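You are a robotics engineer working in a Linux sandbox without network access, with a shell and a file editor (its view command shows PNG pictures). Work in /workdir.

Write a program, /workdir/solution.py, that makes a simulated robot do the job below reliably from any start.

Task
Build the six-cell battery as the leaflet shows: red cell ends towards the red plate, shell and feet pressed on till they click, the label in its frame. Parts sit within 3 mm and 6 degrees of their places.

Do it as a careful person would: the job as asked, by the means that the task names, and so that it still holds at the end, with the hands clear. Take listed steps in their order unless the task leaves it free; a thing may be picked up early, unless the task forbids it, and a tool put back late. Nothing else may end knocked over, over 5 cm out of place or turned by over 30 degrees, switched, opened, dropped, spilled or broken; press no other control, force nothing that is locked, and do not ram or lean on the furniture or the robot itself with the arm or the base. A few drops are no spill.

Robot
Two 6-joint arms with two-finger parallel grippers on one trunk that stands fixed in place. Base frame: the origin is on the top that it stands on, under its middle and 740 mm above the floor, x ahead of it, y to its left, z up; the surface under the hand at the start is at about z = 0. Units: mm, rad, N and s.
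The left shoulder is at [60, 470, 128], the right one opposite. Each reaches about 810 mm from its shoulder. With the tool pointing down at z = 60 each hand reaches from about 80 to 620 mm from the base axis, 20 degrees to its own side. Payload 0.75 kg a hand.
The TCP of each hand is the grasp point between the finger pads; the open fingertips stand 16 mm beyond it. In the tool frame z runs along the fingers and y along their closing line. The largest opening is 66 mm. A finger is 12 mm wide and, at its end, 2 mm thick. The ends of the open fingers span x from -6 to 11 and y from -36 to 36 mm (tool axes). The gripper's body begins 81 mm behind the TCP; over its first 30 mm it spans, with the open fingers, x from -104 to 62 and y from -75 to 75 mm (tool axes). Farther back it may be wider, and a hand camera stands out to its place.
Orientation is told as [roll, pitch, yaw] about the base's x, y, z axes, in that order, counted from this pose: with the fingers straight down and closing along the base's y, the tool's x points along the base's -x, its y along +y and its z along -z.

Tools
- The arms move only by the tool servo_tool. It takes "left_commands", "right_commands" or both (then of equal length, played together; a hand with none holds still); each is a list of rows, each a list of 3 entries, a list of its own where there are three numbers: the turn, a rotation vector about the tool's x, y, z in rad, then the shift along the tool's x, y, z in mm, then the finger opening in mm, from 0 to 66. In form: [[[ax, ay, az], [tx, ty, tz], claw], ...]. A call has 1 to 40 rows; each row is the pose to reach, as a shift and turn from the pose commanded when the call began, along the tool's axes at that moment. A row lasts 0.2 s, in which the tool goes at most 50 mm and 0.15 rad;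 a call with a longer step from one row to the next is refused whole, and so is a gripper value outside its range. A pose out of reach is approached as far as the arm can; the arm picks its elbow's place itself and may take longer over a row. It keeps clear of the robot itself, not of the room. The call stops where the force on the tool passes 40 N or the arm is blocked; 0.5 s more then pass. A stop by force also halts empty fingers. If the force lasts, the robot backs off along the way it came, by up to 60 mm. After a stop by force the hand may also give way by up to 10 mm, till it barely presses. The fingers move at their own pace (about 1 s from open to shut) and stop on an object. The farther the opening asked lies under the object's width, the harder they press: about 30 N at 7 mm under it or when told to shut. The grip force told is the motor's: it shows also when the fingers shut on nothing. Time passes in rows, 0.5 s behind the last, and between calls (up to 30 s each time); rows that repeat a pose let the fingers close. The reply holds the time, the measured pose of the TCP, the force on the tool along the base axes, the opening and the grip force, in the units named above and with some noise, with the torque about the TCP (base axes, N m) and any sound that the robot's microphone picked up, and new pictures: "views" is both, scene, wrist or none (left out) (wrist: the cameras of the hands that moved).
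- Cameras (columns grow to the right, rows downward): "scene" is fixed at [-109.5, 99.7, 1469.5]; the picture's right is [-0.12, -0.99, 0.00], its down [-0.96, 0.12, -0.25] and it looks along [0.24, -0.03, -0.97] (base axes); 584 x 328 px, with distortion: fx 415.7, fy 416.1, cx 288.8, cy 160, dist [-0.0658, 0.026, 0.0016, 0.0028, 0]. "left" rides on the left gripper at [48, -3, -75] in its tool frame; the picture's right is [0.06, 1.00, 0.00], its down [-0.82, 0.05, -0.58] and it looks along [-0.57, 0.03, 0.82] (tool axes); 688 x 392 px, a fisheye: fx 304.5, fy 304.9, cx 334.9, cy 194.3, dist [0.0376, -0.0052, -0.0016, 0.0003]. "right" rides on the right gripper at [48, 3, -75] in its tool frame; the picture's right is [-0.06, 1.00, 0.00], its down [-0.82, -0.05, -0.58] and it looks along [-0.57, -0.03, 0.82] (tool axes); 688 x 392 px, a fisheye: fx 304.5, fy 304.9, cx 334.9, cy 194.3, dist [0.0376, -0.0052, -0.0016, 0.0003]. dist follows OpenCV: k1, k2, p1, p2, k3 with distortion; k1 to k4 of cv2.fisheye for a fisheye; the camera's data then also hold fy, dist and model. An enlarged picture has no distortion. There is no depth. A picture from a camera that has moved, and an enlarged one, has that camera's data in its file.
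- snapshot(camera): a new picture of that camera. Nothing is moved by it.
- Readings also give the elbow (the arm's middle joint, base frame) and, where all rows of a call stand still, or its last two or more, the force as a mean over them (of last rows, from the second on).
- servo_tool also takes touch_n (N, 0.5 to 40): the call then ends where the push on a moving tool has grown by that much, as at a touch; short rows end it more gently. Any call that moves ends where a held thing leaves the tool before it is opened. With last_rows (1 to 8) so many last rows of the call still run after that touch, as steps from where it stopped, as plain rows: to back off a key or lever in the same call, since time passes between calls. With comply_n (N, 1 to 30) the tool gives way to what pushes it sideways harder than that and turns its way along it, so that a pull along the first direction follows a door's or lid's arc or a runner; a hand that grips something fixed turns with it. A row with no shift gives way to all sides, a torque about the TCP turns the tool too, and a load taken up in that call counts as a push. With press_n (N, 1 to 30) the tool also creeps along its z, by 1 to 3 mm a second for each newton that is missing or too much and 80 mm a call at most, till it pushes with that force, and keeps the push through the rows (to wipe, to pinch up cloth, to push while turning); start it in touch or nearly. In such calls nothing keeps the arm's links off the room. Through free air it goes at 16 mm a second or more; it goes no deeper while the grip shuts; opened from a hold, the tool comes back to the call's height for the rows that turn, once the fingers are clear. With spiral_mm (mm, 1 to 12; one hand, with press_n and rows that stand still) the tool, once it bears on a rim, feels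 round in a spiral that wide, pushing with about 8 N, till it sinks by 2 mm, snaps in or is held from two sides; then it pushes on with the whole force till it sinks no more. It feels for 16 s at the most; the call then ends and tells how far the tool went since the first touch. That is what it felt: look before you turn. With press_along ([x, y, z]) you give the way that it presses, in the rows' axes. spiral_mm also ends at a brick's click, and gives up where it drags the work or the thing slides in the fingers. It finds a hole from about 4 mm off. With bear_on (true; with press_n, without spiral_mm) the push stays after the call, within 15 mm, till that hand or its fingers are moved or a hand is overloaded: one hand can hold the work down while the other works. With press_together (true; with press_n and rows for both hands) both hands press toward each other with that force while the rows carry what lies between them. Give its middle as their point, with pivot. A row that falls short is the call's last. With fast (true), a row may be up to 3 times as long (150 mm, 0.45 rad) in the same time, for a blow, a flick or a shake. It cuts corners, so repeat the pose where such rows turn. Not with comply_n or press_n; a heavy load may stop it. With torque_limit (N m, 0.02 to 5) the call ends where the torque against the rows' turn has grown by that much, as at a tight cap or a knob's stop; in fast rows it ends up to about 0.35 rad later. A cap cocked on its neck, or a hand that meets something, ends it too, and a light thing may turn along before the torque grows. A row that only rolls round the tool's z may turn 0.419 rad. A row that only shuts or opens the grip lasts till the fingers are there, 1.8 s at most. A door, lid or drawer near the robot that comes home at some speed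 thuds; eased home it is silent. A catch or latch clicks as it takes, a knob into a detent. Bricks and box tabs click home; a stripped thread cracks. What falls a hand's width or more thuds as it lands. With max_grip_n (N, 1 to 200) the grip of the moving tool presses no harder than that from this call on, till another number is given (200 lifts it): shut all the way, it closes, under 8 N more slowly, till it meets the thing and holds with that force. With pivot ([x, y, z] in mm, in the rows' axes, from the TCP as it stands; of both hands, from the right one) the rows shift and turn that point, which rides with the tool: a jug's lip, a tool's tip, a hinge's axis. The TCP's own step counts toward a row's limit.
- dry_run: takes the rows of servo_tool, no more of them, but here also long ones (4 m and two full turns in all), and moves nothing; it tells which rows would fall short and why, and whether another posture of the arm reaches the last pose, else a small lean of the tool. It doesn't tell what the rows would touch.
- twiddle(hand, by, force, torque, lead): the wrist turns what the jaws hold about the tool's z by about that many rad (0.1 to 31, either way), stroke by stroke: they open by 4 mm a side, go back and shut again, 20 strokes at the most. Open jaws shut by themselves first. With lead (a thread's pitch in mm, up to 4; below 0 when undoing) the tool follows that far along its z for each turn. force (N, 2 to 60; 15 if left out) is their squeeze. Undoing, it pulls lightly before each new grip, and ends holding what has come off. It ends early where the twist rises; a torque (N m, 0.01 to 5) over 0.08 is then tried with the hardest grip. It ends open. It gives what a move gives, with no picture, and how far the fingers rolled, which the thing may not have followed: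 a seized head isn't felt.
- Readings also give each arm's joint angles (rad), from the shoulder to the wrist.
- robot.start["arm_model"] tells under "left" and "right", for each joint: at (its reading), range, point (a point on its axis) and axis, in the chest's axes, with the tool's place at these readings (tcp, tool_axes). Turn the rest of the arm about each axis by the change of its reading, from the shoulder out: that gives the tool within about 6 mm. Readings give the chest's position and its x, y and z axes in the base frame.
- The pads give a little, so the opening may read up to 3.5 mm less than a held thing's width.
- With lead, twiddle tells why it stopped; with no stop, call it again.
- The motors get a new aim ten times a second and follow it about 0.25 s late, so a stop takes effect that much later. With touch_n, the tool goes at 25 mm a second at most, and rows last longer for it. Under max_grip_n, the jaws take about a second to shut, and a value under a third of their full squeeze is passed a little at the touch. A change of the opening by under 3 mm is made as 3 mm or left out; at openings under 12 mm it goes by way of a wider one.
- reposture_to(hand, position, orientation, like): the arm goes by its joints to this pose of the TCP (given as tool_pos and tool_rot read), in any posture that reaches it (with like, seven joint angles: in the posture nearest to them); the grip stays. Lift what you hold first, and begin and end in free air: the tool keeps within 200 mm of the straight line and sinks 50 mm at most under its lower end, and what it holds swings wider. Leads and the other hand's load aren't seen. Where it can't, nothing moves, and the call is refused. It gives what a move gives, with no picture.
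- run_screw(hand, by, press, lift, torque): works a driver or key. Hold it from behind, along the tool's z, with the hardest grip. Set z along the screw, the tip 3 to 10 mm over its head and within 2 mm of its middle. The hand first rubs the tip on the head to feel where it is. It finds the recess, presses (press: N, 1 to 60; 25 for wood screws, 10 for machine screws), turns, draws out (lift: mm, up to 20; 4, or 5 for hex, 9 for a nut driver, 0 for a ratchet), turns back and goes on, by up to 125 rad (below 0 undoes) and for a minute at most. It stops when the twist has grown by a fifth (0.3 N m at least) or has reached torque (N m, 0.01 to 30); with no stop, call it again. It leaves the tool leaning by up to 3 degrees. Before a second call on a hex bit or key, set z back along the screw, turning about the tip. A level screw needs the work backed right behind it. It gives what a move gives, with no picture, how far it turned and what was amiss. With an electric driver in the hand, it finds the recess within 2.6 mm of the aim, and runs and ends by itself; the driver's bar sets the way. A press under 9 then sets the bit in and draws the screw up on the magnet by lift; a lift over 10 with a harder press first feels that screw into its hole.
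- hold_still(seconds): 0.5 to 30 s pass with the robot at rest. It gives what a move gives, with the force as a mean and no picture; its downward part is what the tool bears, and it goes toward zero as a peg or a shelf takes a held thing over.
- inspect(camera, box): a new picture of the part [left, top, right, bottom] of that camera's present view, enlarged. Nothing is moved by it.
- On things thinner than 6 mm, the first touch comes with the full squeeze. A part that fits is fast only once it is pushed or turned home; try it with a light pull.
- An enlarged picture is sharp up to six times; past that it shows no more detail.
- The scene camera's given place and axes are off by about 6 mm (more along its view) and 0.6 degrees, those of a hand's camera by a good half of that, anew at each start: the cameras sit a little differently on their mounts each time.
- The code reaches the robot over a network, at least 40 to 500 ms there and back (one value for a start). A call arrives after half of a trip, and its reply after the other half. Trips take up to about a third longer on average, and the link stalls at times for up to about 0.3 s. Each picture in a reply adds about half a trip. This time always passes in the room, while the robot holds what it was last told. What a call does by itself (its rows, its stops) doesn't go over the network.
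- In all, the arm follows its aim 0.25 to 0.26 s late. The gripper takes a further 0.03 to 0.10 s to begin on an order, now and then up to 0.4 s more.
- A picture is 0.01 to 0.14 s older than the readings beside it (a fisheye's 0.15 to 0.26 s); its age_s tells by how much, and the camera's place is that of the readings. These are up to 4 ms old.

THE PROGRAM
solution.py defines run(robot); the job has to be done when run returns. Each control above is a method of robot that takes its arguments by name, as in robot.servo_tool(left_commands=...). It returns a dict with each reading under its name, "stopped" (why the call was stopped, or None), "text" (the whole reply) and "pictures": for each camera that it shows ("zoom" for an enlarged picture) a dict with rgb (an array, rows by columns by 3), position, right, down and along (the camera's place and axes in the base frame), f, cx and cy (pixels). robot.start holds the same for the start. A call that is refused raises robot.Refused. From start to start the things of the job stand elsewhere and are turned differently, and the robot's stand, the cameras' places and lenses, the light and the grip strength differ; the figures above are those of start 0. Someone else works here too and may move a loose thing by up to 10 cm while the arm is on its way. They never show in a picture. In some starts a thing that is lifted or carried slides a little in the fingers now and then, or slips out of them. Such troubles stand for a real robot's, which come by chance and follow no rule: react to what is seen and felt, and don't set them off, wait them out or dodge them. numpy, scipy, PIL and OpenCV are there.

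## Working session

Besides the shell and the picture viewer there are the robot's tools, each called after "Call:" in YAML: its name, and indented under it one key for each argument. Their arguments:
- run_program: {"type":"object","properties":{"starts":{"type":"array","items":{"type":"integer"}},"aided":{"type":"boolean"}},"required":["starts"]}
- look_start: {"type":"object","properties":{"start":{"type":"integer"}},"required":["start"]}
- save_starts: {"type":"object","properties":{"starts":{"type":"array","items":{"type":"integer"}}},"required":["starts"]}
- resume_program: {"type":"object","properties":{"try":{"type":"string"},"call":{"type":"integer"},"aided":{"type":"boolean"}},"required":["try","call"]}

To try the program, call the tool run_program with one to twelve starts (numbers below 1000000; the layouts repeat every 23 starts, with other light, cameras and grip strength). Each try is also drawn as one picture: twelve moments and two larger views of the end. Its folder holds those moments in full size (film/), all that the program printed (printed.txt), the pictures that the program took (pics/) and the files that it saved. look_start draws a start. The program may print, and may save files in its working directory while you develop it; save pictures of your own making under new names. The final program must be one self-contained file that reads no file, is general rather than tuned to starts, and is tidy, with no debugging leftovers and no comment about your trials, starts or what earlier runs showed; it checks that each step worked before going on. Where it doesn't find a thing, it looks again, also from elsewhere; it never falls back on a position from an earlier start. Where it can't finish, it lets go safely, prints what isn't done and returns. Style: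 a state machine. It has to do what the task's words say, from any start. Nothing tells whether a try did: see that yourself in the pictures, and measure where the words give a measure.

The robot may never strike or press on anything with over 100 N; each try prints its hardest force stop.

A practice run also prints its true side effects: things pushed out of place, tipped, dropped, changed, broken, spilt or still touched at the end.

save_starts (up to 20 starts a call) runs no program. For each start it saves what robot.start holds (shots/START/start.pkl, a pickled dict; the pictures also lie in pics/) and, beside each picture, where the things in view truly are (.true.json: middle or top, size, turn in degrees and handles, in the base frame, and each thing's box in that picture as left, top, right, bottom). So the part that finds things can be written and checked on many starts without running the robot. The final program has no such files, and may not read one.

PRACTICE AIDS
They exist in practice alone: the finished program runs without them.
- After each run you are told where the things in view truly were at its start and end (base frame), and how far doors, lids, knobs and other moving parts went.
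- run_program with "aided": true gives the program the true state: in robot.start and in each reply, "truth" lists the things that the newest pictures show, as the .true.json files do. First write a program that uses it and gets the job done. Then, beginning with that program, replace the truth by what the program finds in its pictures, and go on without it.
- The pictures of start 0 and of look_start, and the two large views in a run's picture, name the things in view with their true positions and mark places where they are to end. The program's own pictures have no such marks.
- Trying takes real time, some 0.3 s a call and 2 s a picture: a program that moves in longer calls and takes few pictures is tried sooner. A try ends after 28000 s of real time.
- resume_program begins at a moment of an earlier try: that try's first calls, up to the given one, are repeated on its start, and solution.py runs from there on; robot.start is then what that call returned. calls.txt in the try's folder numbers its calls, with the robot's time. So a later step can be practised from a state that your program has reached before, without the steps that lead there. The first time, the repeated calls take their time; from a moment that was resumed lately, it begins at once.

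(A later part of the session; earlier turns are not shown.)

View /workdir/pics/m2.png

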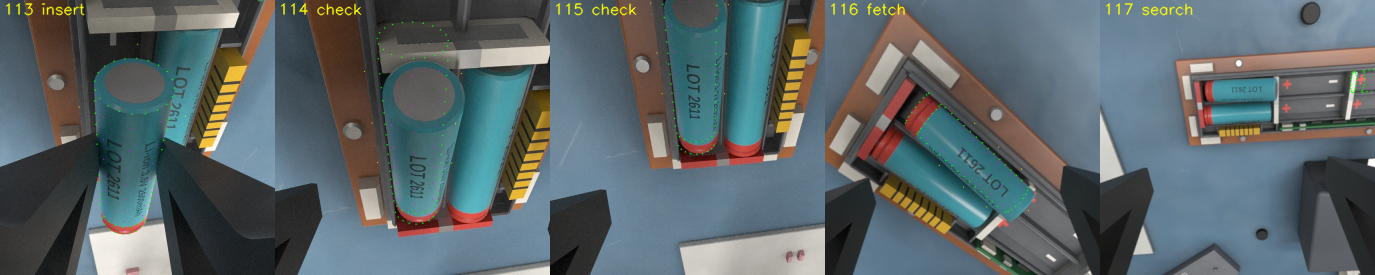

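View /workdir/pics/m.png

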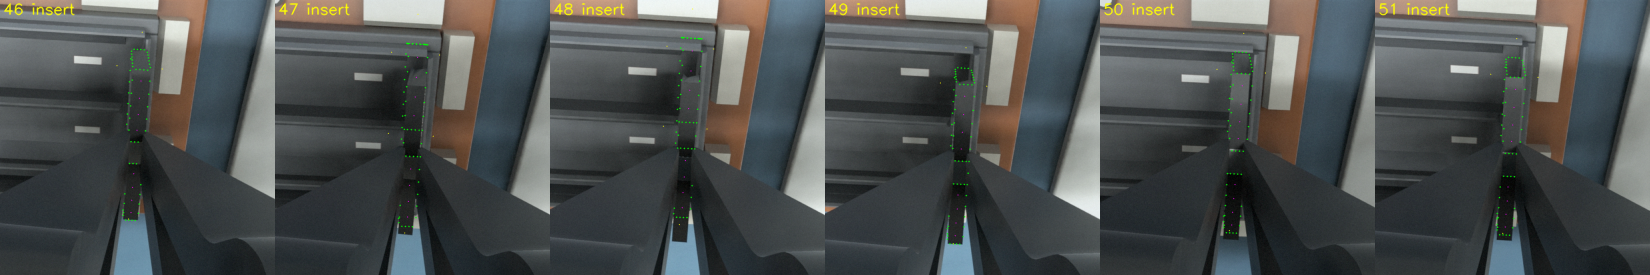

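```bash
cd /workdir; cat > dev/t85.py <<'E'
import re,glob,collections,sys
C=collections.defaultdict(list); T=collections.Counter()
for f in sorted(sum((glob.glob('/workdir/runs/%s*/log.txt'%p) for p in sys.argv[1:]),[])):
    st=''; n=0
    for l in open(f):
        if l.startswith('#'):
            if st.startswith('insert'): C[st[7:].split(' [')[0]].append((n,f.split('/')[3]))
            st=l.split(' ',3)[3]; n=0
        if l.strip().startswith('fit measure_load'): n+=.5
        if l.startswith('  !!'): T[l[13:].split(' <-')[0][:60]+' <'+l.split('<- ')[1].split()[0]]+=1
for k,v in C.items(): print(k,sorted(collections.Counter(int(a) for a,_ in v).items()),[r[:3]+r[9:] for a,r in v if a>1][:10])
for k,v in T.most_common(): print(v,k)
E
python3 dev/t85.py 034 036 037 038
```

```text
black plate [(1, 25), (3, 1), (6, 1)] ['03639', '03844']
white plate [(1, 50), (2, 1)] ['03747']
red plate [(1, 25)] []
board [(1, 25)] []
connector [(1, 24)] []
cell [(0, 1), (1, 136), (3, 8)] ['03744', '03744', '03744', '03744', '03744', '03744', '03744', '03744']
upper shell [(0, 1), (1, 21)] []
foot [(1, 43)] []
57 'a pose is out of reach of the right arm') <recover
19 'the right arm has no clear way') <relay
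13 'the left arm has no clear way') <fetch
12 'the fingers missed the cell') <fetch
8 'the cell does not go between its plates') <insert
3 'a pose is out of reach of the left arm') <take_label
2 'the foot lies askew') <check
2 'stopped in row 3 (left hand): the held thing left the tool; <press
2 'the fingers do not get round the cell') <fetch
1 'the fingers missed the foot') <fetch
1 'stopped in row 40 (right hand): the held thing left the too <insert
1 'stopped in row 7 (left hand): the held thing left the tool; <fetch
1 'the left arm fell short') <fetch
1 'the foot is not seen in its seat') <check
1 'the fingers missed the connector') <fetch
1 'the cell is not seen in the hand') <insert
1 'the left arm has no clear way') <check
1 'stopped in row 5 (left hand): the held thing left the tool; <insert
1 'stopped in row 8 (right hand): the held thing left the tool <fetch
1 'the black plate does not go into its seat') <insert
1 'the cell lies askew') <check
1 'the fingers do not get round the red plate') <fetch
1 'the cell is not seen in its seat') <check
```

```bash
cd /workdir; ls dev/src; wc -l dev/src/*; cat dev/src/20_arm.py
```

```text
10_geometry.py
15_pictures.py
20_arm.py
25_fit.py
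30_jig.py
35_parts.py
40_bench.py
45_plans.py
50_skills.py
55_label.py
60_job.py
   100 dev/src/10_geometry.py
   166 dev/src/15_pictures.py
   289 dev/src/20_arm.py
   164 dev/src/25_fit.py
   145 dev/src/30_jig.py
   193 dev/src/35_parts.py
   201 dev/src/40_bench.py
   118 dev/src/45_plans.py
   268 dev/src/50_skills.py
   150 dev/src/55_label.py
   442 dev/src/60_job.py
  2236 total
# --------------------------------------------------------------------------- arms

JOINTS = [0, 1, 3, 4, 5, 6]
LINK_MASS = np.array([0.0, 0.8, 0.6, 0.3, 0.3, 0.8])
WRIST_TO_TCP = 200.0
REACH = 592.0
FULL_SQUEEZE = 200.0
STIFFNESS = np.array([60.0, 280.0, 240.0, 40.0, 105.0, 40.0])  # N m per rad
CAMERAS = {'left': nudge((48.0, -2.9, -74.6, -0.4897, -0.4616, 1.4597)),
           'right': nudge((48.0, 2.9, -74.6, -0.4687, -0.4981, 1.5746))}


class Trouble(Exception):
    """A step did not work out."""


class Chain:
    """The kinematics of one arm, from the robot's own model."""

    def __init__(self, start, side):
        model = start['arm_model'][side]
        chest = pose(start['chest position'], orthonormal(np.array(start['chest axes']).T))
        self.home = np.array(model['at'])[JOINTS]
        self.limits = np.array(model['range'])[JOINTS]
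        self.points = apply(chest, np.array(model['point'])[JOINTS])
        self.axes = unit(np.array(model['axis'])[JOINTS] @ chest[:3, :3].T)
        self.tool = chest @ pose(model['tcp'], orthonormal(np.array(model['tool_axes']).T))
        self.shoulder = self.points[1]

    def corrected(self, offsets, shift):
        """The chain whose joints truly stand that much further than they read, and which is shifted as a whole."""
        other = copy.copy(self)
        other.home, other.points, other.tool = self.home - offsets, self.points + shift, shifted(self.tool, shift)
        other.shoulder = other.points[1]
        return other

    def links(self, joints):
        """The tool's pose, and a point on each joint's axis with that axis."""
        turn, shift = np.eye(3), np.zeros(3)
        points, axes = np.empty((6, 3)), np.empty((6, 3))
        for j in range(6):
            points[j], axes[j] = turn @ self.points[j] + shift, turn @ self.axes[j]
            turn = turn @ rotation(self.axes[j] * (joints[j] - self.home[j]))
            shift = points[j] - turn @ self.points[j]
        return pose(shift, turn) @ self.tool, points, axes

    def forward(self, joints):
        return self.links(joints)[0]

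    def jacobian(self, joints):
        tool, points, axes = self.links(joints)
        return tool, np.vstack([np.cross(axes, tool[:3, 3] - points).T, axes.T])

    def solve(self, target, seed):
        """The joint angles near seed that reach target, or None."""
        joints = np.array(seed, float)
        scale = np.array([1, 1, 1, WRIST_TO_TCP, WRIST_TO_TCP, WRIST_TO_TCP])
        for _ in range(40):
            tool, slope = self.jacobian(joints)
            error = scale * np.r_[target[:3, 3] - tool[:3, 3], rotation_vector(target[:3, :3] @ tool[:3, :3].T)]
            if np.abs(error).max() < 0.01:
                return joints
            slope = slope * scale[:, None]
            step = np.linalg.solve(slope.T @ slope + np.eye(6), slope.T @ error)
            joints += step * min(1.0, 0.5 / np.abs(step).max())
        return None

    def wrist(self, target):
        return target[:3, 3] - WRIST_TO_TCP * target[:3, 2] - self.shoulder

    def allows(self, joints, spare):
        margin = 0.1 + 0.15 * spare
        return (joints > self.limits[:, 0] + margin).all() and (joints < self.limits[:, 1] - margin).all()

    def posture(self, target, spare=1.0):
        """The usual posture (elbow up, forearm not flipped) for a pose, with some reach to spare; or None."""
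        wrist = self.wrist(target)
        if np.linalg.norm(wrist) > REACH - 12 * spare or np.hypot(wrist[0], wrist[1]) < 110 + 15 * spare:
            return None
        seed = self.home.copy()
        seed[0] = np.arctan2(wrist[1], wrist[0]) * self.axes[0, 2]
        tool, _, axes = self.links(seed)
        seed[5] += rotation_vector(target[:3, :3] @ tool[:3, :3].T) @ axes[5]
        joints = self.solve(target, seed)
        if joints is None:
            return None
        joints[5] = wrap(joints[5])
        return joints if self.allows(joints, spare) and abs(joints[3]) < 2.2 else None

    def drawn_in(self, target):
        """That pose, shifted level towards the shoulder as far as it takes to reach it."""
        wrist = self.wrist(target)
        excess = np.hypot(*wrist[:2]) - np.sqrt((REACH - 6) ** 2 - wrist[2] ** 2)
        return shifted(target, -max(excess, 0) * unit(wrist * (1, 1, 0)))

    def gravity(self, joints):
        """The torque (N m) of the arm's own weight on each joint."""
        tool, points, axes = self.links(joints)
        centres = np.vstack([(points[:5] + points[1:]) / 2, apply(tool, (-10, 0, -100))])
        moments = np.cumsum((LINK_MASS[:, None] * centres)[::-1], 0)[::-1]
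        masses = np.cumsum(LINK_MASS[::-1])[::-1]
        return np.sum(np.cross(moments - masses[:, None] * points, -0.00981 * UP) * axes, 1)


class Arm:
    """One arm. Its poses are true ones: the readings corrected by the calibration."""

    def __init__(self, robot, side):
        self.robot, self.side = robot, side
        self.sign = 1 if side == 'left' else -1
        self.model = Chain(robot.start, side)
        self.chain, self.mount = self.model, CAMERAS[side]
        self.bias = np.zeros((2, 6))
        self.claw, self.held, self.in_hand, self.sounds = 66.0, None, None, ''
        self.gaps, self.gap, self.cast = [], np.zeros(6), np.zeros(2)
        self.read(robot.start)
        self.lens = self.view(robot.start['pictures'][side])
        self.command, self.synced = self.joints.copy(), False

    # ---- readings and pictures

    def read(self, reply):
        self.reply, self.sounds = reply, self.sounds + str(reply.get('heard', ''))
        roll, pitch, yaw = reply[self.side + '_tool_rot']
        rough = np.array(reply[self.side + '_joint angles'])[JOINTS]
        self.told = tool_pose(reply[self.side + '_tool_pos'], yaw, pitch, roll)
        fine = self.model.solve(pose(self.told[:3, 3] + self.gap[:3], rotation(self.gap[3:]) @ self.told[:3, :3]), rough)
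        self.joints = rough if fine is None or np.abs(fine - rough).max() > 0.03 else fine
        self.width = reply[self.side + '_gripper_width']
        self.force = np.array(reply[self.side + '_contact_force'], float)
        return reply

    @property
    def pose(self):
        return self.chain.forward(self.joints)

    def view(self, picture):
        """Places a picture; the first after a move also tells how the pictures' poses differ from the readings."""
        view = View(picture)
        tool = view.read @ inverse(CAMERAS[self.side])
        if self.told is not None:
            self.gaps.append(np.r_[(tool - self.told)[:3, 3], rotation_vector(tool[:3, :3] @ self.told[:3, :3].T)])
            self.gap, self.told = np.median(self.gaps, 0), None
        joints = self.model.solve(tool, self.joints)
        self.joints = self.joints if joints is None else joints
        view.arm, view.joints, view.width, view.cast = self, self.joints.copy(), self.width, self.cast
        view.tool = self.pose
        view.pose = view.tool @ self.mount
        return view

    def look(self):
        return self.view(self.robot.snapshot(camera=self.side)['pictures'][self.side])

    def zoom(self, box):
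        return self.view(self.robot.inspect(camera=self.side, box=[int(v) for v in box])['pictures']['zoom'])

    def zoom_on(self, points, margin=10.0):
        """A picture of these points and a margin round them, enlarged if they leave room for that."""
        self.lens.pose = self.pose @ self.mount
        size = np.array(self.lens.rgb.shape[1::-1]) - 1
        pixels = np.clip(self.lens.project(points), 0, size)
        half = np.ptp(pixels, axis=0).max() / 2 + margin / self.lens.pixel_size(points.mean(0))
        if half > 0.65 * size[1]:
            return self.look()
        half = np.clip(half, size[0] / 12, size[1] / 2)
        middle = np.clip((pixels.min(0) + pixels.max(0)) / 2, half, size - half)
        return self.zoom([*(middle - half), *(middle + half)])

    # ---- motion

    def sync(self):
        """Gives the arm an absolute aim, so that the commanded pose is known again."""
        self.command = self.joints + self.lag(self.joints, np.zeros(6))
        aim = self.model.forward(self.command)
        angles = Rotation.from_matrix(aim[:3, :3] @ DOWN).as_euler('xyz')
        self.read(self.robot.reposture_to(hand=self.side, position=aim[:3, 3].tolist(), orientation=angles.tolist(),
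                                          like=self.reply[self.side + '_joint angles']))
        self.synced = True

    def lag(self, joints, direction):
        """How far the command has to lead each joint, at rest (0) or moving (-1 or 1)."""
        load = self.chain.gravity(joints)
        rest = np.array([0, -2.9, -1.4, -5, -5, 0]) * load
        band = np.array([3, 6 + 1.5 * abs(load[1]), 6, 2, 3, 2.5])
        learnt = np.where(direction > 0, self.bias[1], self.bias[0]) * np.abs(direction) + \
            self.bias.mean(0) * (1 - np.abs(direction))
        return (rest + band * direction) / 1000 + learnt

    def play(self, commands, **options):
        """Sends a list of commanded joint angles as rows of servo_tool."""
        if not self.synced:
            self.sync()
        commands = self.paced(commands)
        for first in range(0, len(commands), 40):
            origin = inverse(self.model.forward(self.command))
            steps = [origin @ self.model.forward(joints) for joints in commands[first:first + 40]]
            rows = [[rotation_vector(step[:3, :3]).tolist(), step[:3, 3].tolist(), float(self.claw)] for step in steps]
            reply = self.read(self.robot.servo_tool(**{self.side + '_commands': rows}, **options))
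            self.command = commands[first + len(rows) - 1]
            if reply['stopped']:
                self.synced = False
                raise Trouble(reply['stopped'])
        return reply

    def paced(self, commands):
        """Splits steps that are too long for one row."""
        result, last = [], self.command
        for joints in commands:
            step = inverse(self.chain.forward(last)) @ self.chain.forward(joints)
            size = max(np.linalg.norm(step[:3, 3]) / 45, np.linalg.norm(rotation_vector(step[:3, :3])) / 0.13)
            count = max(1, int(np.ceil(size)))
            result += [last + (joints - last) * (k + 1) / count for k in range(count)]
            last = joints
        return result

    def follow(self, path, free=True):
        """Runs along joint angles, with the command leading by what friction holds back."""
        before, commands = self.joints, []
        for joints in path:
            moving = np.abs(joints - before) > 0.0012
            direction = np.where(moving, np.sign(joints - before), 0)
            before = np.where(moving, joints, before)
            commands.append(joints + self.lag(joints, direction))
        self.play(commands + [commands[-1], path[-1] + self.lag(path[-1], 0.3 * direction)])
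        if np.linalg.norm((self.chain.forward(path[-1]) - self.pose)[:3, 3]) > 18:
            self.synced = False
            raise Trouble('the %s arm fell short' % self.side)
        if free:
            miss = np.clip(path[-1] - self.joints, -0.008, 0.008)
            for j in np.flatnonzero(direction):
                self.bias[int(direction[j] > 0), j] += 0.3 * miss[j]
            self.bias = np.clip(self.bias, -0.015, 0.015)

    def line(self, target, step=30.0, start=None, arc=False):
        """Joint angles along the way to target, straight or else round the shoulder."""
        first = self.joints if start is None else start
        last = self.chain.posture(target, 0.0)
        if last is None:
            raise Trouble('a pose is out of reach of the %s arm' % self.side)
        origin = self.chain.forward(first)
        length = np.linalg.norm(target[:3, 3] - origin[:3, 3])
        turn = np.abs((last - first)[3:]).sum() + abs(last[0] - first[0])
        count = max(1, int(np.ceil(max(length / step, turn / 0.16))))
        path = []
        for k in range(1, count + 1):
            share = k / count
            joints = first + (last - first) * share
            place = origin[:3, 3] + (target[:3, 3] - origin[:3, 3]) * share
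            straight = None if arc else self.chain.solve(pose(place, self.chain.forward(joints)[:3, :3]), joints)
            usable = straight is not None and np.abs(straight - joints).max() < 0.6 and self.chain.allows(straight, 0.0)
            path.append(straight if usable else joints)
        return path

    def move(self, target, step=30.0, free=True):
        self.follow(self.line(target, step), free)

    def settle(self, target, across=0.4, height=1.2, turn=0.008, tries=8):
        """Corrects until the tool is that near to target; the demands ease a little with each try."""
        for attempt in range(tries):
            error = (self.pose - target)[:3, 3]
            twist = np.abs(rotation_vector(self.pose[:3, :3] @ target[:3, :3].T)).max()
            if max(np.abs(error[:2]).max() / across, abs(error[2]) / height, twist / turn) < 1 + 0.07 * attempt:
                break
            self.move(target, 4.0)

    def above(self, target):
        return (self.pose - target)[2, 3]

    def descend(self, target, step=3.0):
        """Goes down to target in short steps, urging a little where it stalls; tells how far above it the tool was held up."""
        give, urge = np.sum(self.chain.jacobian(self.joints)[1][2] ** 2 / STIFFNESS) / 1000, 0.0
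        while self.above(target) > 0.7 and urge <= 6:
            before = self.above(target)
            self.move(shifted(target, UP * (max(before - step, 0) - urge * give)), 1.6, free=False)
            urge = urge + 2 if before - self.above(target) < 0.25 * min(step, before) else urge // 2
        return self.above(target)

    def push(self, target, force):
        """Leads the command so that the tool, at target's place and its present height, pushes straight down."""
        joints = self.line(shifted(target, UP * self.above(target)))[-1]
        torque = self.chain.jacobian(joints)[1][2] * -force / 1000
        command = joints + self.lag(joints, np.sign(torque) * (np.abs(torque) > 0.3)) + torque / STIFFNESS
        return self.play([command] * 2)

    def grip(self, opening, squeeze=FULL_SQUEEZE):
        self.claw = float(np.clip(opening, 0, 66))
        if not self.synced:
            self.sync()
        self.play([self.command] * 2, max_grip_n=squeeze)
```

```bash
cd /workdir; cat dev/src/50_skills.py
```

```text
# --------------------------------------------------------------------------- what an arm can do

HOVER = 24.0
FOREARM = 42.0
HEIGHTS = (72, 100, 135, 180, 240)  # at which the hand travels
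SIDES = (0.8, -0.8, 0.45, -0.45, 1.4, -1.4, 0)  # turns of the hand for a view from the side
ALONG, ACROSS = (0, np.pi), (np.pi / 2, -np.pi / 2)


def squared(frame, hold):
    """A held part's pose in the tool's frame as the pads leave it: midway between them and parallel to them."""
    across = frame[:3, :3] @ hold[:3, 1]
    return pose(frame[:3, 3] * (1, 0, 1), rotation(np.cross(across, (0, 1, 0))) @ frame[:3, :3])


def sighting(point, distance, yaw, pitch=0.0, roll=0.0, slant=0.36):
    """The tool's pose from which its camera sees that point at that distance; at the usual slant, between the fingers."""
    return tool_pose(point, yaw, pitch, roll) @ pose(-np.array([48, 0, -75]) - distance * unit((-slant, 0, 0.93)))


class Worker(Arm):
    """An arm that knows the bench: it keeps clear of things, looks at parts, takes them and sets them down."""

    def __init__(self, robot, side, bench):
        super().__init__(robot, side)
        self.bench, self.parking = bench, tool_pose((280, self.sign * 400, 230))
        self.fellow = None
        bench.note_arm(self)

    # ---- getting about

    def load(self):
        if self.held is not None:
            return apply(self.in_hand, grid(np.linspace(-1, 1, 9), (-1, 1), (-1, 1)) * self.held.kind.half)

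    def forearm_room(self, joints):
        forearm = np.linspace(*self.chain.links(joints)[1][[2, 4]], 9)
        return min(box.clearance(forearm).min() for box in self.bench.walls + [self.bench.fixtures['trunk']]) - FOREARM

    def room(self, path, width=0.0):
        """The least room that the arm and its load have in these postures."""
        boxes, width = self.bench.boxes([self.held]) + hand_boxes(self.fellow.pose), max(self.width, self.claw, width)
        return min(min(self.bench.clearance(self.chain.forward(joints), width, boxes, self.load()), self.forearm_room(joints))
                   for joints in path)

    def can_go(self, tool):
        """Whether the hand can get to that pose and open wide there."""
        joints = self.chain.posture(tool)
        return joints is not None and self.room([joints], 66) > 10 and self.route(tool) is not None

    def open_for(self, tool):
        """Opens the fingers as wide as there is room for at that pose."""
        self.grip(next((width for width in range(66, 20, -6) if self.bench.fixture_room(tool, width) > 0), 20))

    def raised(self, tool, height):
        return self.chain.drawn_in(shifted(tool, UP * max(height - tool[2, 3], 0)))

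    def routes(self, target):
        """Ways up, across and down to target, the lowest and shortest first, as their room to spare and their joint angles."""
        for height in np.unique(np.maximum(HEIGHTS, min(self.pose[2, 3], target[2, 3]))):
            first, last = self.raised(self.pose, height), self.raised(target, height)
            hubs = [pose((270, self.sign * aside, height), end[:3, :3]) for aside in (200, 20) for end in (first, last)]
            for stops, arc in [([last], False), ([last], True)] + [([hub, last], False) for hub in hubs]:
                try:
                    rise, across = self.line(first, 12.0), []
                    for stop in stops:
                        across += self.line(stop, start=(rise + across)[-1], arc=arc)
                    fall = self.line(target, 12.0, across[-1])
                except Trouble:
                    continue
                yield self.room(rise[-1:] + across), rise + rise[-1:] * (len(rise) > 1) + across + across[-1:] * (len(fall) > 1) + fall

    def route(self, target):
        """The first roomy way to target, else the roomiest; or None. Out of a tight spot, it may be as tight as that."""
        aloft = self.chain.posture(self.raised(self.pose, HEIGHTS[-1]), 0.0)
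        best = (min(max(self.room([joints]) for joints in (self.joints, aloft) if joints is not None) - 1, -2.0), None)
        for route in self.routes(target):
            best = max(best, route, key=lambda option: option[0])
            if best[0] > 9:
                break
        return best[1]

    def travel(self, target):
        path = self.route(target)
        if path is None:
            raise Trouble('the %s arm has no clear way' % self.side)
        self.follow(path)

    def rise(self, height):
        self.move(self.raised(self.pose, self.pose[2, 3] + height), 5.0, free=False)

    def back_off(self, distance, step=10.0):
        self.move(self.pose @ pose((0, 0, -distance)), step, free=False)

    def get_clear(self):
        """Draws the hand out of its work: an empty one opens a little and goes back, if there is room; else it goes up."""
        low, beside = self.pose[2, 3] < HEIGHTS[1], np.linalg.norm((self.pose - self.fellow.pose)[:3, 3]) < 100
        if self.held is None and (low or beside):
            self.grip(self.width + 8)
            distance = 70 if beside else 30
            back = self.chain.posture(self.pose @ pose((0, 0, -distance)), 0.0)
            if back is not None and self.room([back]) > min(self.room([self.joints]), 3) - 1:
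                return self.back_off(distance, 5.0)
        if low:
            self.rise(30)

    def park(self):
        if np.linalg.norm((self.pose - self.parking)[:3, 3]) > 30:
            self.travel(self.parking)

    def cost(self, tool, opening, boxes):
        """How awkward it is to come down to that pose and work there."""
        joints = self.chain.posture(tool)
        if joints is None or self.chain.posture(shifted(tool, UP * 32), 0.3) is None or self.forearm_room(joints) < 3:
            return np.inf
        room, stretch = self.bench.clearance(tool, opening, boxes), np.linalg.norm(self.chain.wrist(tool)) - REACH
        return max(3 - room, 0) + 2 * max(-room, 0) + 0.2 * abs(joints[5]) + max(stretch + 35, 0) / 8

    # ---- looking

    def picture_of(self, kind, frame, margin=10.0):
        return self.zoom_on(kind.corners(frame), margin)

    def face(self, points, distance, yaw, turns, pitch=0.0, slant=0.36):
        """Goes to look at some points, with the hand turned from yaw by the first of these angles that serves; tells whether one did."""
        tools = [sighting(points.mean(0), distance + extra, yaw + turn, pitch + lean, slant=slant)
                 for extra, lean in ((0, 0.0), (0, 0.25), (0, -0.25), (45, 0.0), (45, 0.3), (45, -0.3)) for turn in turns]
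        for tool in sorted(tools, key=lambda tool: self.bench.hidden(points, (tool @ self.mount)[:3, 3])):
            if self.can_go(tool):
                self.travel(tool)
                self.grip(66)
                return True
        return False

    def side_view(self, kind, frame, tool, attempt=0):
        """A picture of a part from beside the pose in which the tool is to work on it; each attempt prefers another side."""
        line = apply(frame, grid((-1, 0, 1), (0,), (0,)) * kind.half)
        if not self.face(line, max(110 + kind.half[0], 140), yaw_of(tool @ pose(axes=DOWN)), np.roll(SIDES, -attempt)):
            self.travel(self.raised(tool, 110))
            self.grip(66)
        return self.picture_of(kind, frame, 25.0)

    def measure_load(self):
        """Finds how the part lies in the fingers, and checks that the hand has room to make up for that."""
        kind, frame = self.held.kind, self.pose @ self.in_hand
        view = self.picture_of(kind, frame).in_hand()
        turn = 1.5 / max(kind.half[0], 20)
        fit, slid = (Fit(kind.shape, [view], self.in_hand, spread, np.eye(3)).run() for spread in
                     ((2, 0.25, 1.2, 0.003, turn, 0.004), (4, 0.25, 3, 0.003, 2.5 * turn, 0.004)))
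        fit = slid if slid.score > fit.score + 0.05 and slid.lines > fit.lines - 0.03 else fit
        if fit.score < kind.sure - 0.25:
            raise Trouble('the %s is not seen in the hand' % kind.name)
        self.in_hand = fit.pose
        joints = self.chain.posture(self.tool_for(frame), 0.0)
        if joints is None or min(self.forearm_room(joints), self.bench.fixture_room(self.tool_for(frame), self.width)) < -10:
            raise Trouble('the %s has slid too far in the fingers' % kind.name)

    # ---- handling

    def grips(self, kind, hold):
        return thickness(kind, hold) - kind.squash < self.width < thickness(kind, hold) + 2

    def take(self, part, frame, hold):
        """Comes down from just above a part and closes on it; if it gets no proper hold, once more a little lower."""
        kind, tool = part.kind, frame @ hold
        opening = max(thickness(kind, hold) + 9, 14)
        self.grip(opening)
        self.settle(tool @ pose((0, 0, -16)), across=1.0, height=2.5, turn=0.02)
        self.move(tool @ pose((0, 0, -3)), 4.0)
        for deeper in (0.0, 2.0):
            self.settle(tool @ pose((0, 0, deeper)), across=0.8, height=0.7, turn=0.015, tries=4)
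            if np.linalg.norm((self.pose - tool)[:3, 3]) > 3.5:
                self.bench.note_snags(apply(self.pose, TIP + grid((0,), (-opening / 2, opening / 2), (0,))))
                raise Trouble('the fingers do not get round the %s' % kind.name)
            in_hand = squared(inverse(self.pose) @ frame, hold)
            self.grip(0, kind.squeeze)
            if self.grips(kind, hold):
                self.held, self.in_hand, self.bench.snags = part, in_hand, []
                return
            missed = self.width < thickness(kind, hold) / 3
            self.grip(opening)
            if missed:
                break
        raise Trouble('the fingers missed the %s' % kind.name)

    def tool_for(self, frame):
        return frame @ inverse(self.in_hand)

    def let_go(self, by):
        self.held.pose, self.held = self.pose @ self.in_hand, None
        self.grip(max(self.width + by, 13))

    def set_down(self, frame):
        """Stands the held part on the bench."""
        self.travel(shifted(self.tool_for(frame), UP * HOVER))
        self.measure_load()
        tool = self.tool_for(frame)
        self.settle(shifted(tool, UP * 8), across=1.5, height=2.0)
        self.descend(shifted(tool, UP * -0.8), 2.0)
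        self.let_go(14.0)
        self.rise(HOVER)

    def unload(self):
        """Lowers what is held till it bears on something, and lets go."""
        self.descend(shifted(self.pose, UP * (TIP[2] + 3 - self.pose[2, 3])))
        self.let_go(14.0)
        self.back_off(HOVER)

    def slot_in(self, goal):
        """Lowers the held part into its seat, trying a little to each side until it goes in."""
        kind = self.held.kind
        for offset in ((0, 0), (0, 0), (0, 0.9), (0, -0.9), (1.2, 0), (-1.2, 0)):
            self.measure_load()
            tool = self.tool_for(goal @ pose((*offset, 0)))
            self.settle(shifted(tool, UP * kind.entry))
            if self.descend(shifted(tool, UP * kind.release)) < kind.play:
                return
            self.move(shifted(tool, UP * (kind.entry + 3)), 3.0, free=False)
        raise Trouble('the %s does not go into its seat' % kind.name)

    def tuck_in(self, goal):
        """Lowers a cell with one end first, slides that end against its plate and lets the other end down."""
        def tool(way, along, height, tilt):
            return self.tool_for(goal @ pose((way * along, 0, height), rotation((0, way * tilt, 0))))
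        first = min((1, -1), key=lambda way: np.linalg.norm(self.chain.wrist(tool(way, 0, 20, 0.13))))
        for way, shove in ((first, 2.0), (first, 3.5), (-first, 2.5)):
            self.measure_load()
            self.settle(tool(way, -1.5, CELL.entry, 0.13), across=0.7)
            if self.descend(tool(way, -1.5, 15.5, 0.13)) < CELL.play:
                self.move(tool(way, shove, 15.5, 0.13), 1.2, free=False)
                self.move(tool(way, shove - 0.8, 11.5, 0.0), 1.2, free=False)
                if self.descend(tool(way, shove - 1.4, CELL.release, 0.0)) < CELL.play:
                    return
            self.move(tool(way, 0, CELL.entry + 3, 0.0), 3.0, free=False)
        raise Trouble('the cell does not go between its plates')

    def pressing(self, spot, yaws):
        """The best pose in which to press on a spot, after its cost."""
        boxes = list(self.bench.fixtures.values()) + hand_boxes(self.fellow.pose)
        tools = [spot @ holding(0, -3 * abs(lean), yaw, lean) for lean in LEANS[:7] for yaw in yaws]
        return cheapest((self.cost(tool, 0, boxes) + rank / 2, tool) for rank, tool in enumerate(tools))

    def bear_on(self, spot, force, done=lambda height: False, yaws=ACROSS + ALONG):
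        """Presses on a spot with the fingertips, ever harder, until done(height over it); gives that height."""
        cost, tool = self.pressing(spot, yaws)
        if cost == np.inf:
            raise Trouble('the %s arm cannot press there' % self.side)
        self.travel(shifted(tool, UP * 12))
        self.settle(shifted(tool, UP * 10), across=0.8, height=2.0, turn=0.02)
        height, aim = self.descend(tool), tool
        try:
            for push in np.arange(8, force + 1, 4):
                if done(height) or self.force[2] > 37:
                    break
                self.push(aim, push)
                drift, height = (self.pose - tool)[:3, 3] * (1, 1, 0), self.above(tool)
                aim = shifted(aim, -0.6 * drift.clip(-1.5, 1.5))
        except Trouble as stop:
            print('The press ended early:', stop)
        return height

    def press(self, *how):
        height = self.bear_on(*how)
        try:
            self.rise(14)
        except Trouble:  # a cell between the fingertips counts as held, and leaving it ends the move
            self.rise(14)
        return height
```

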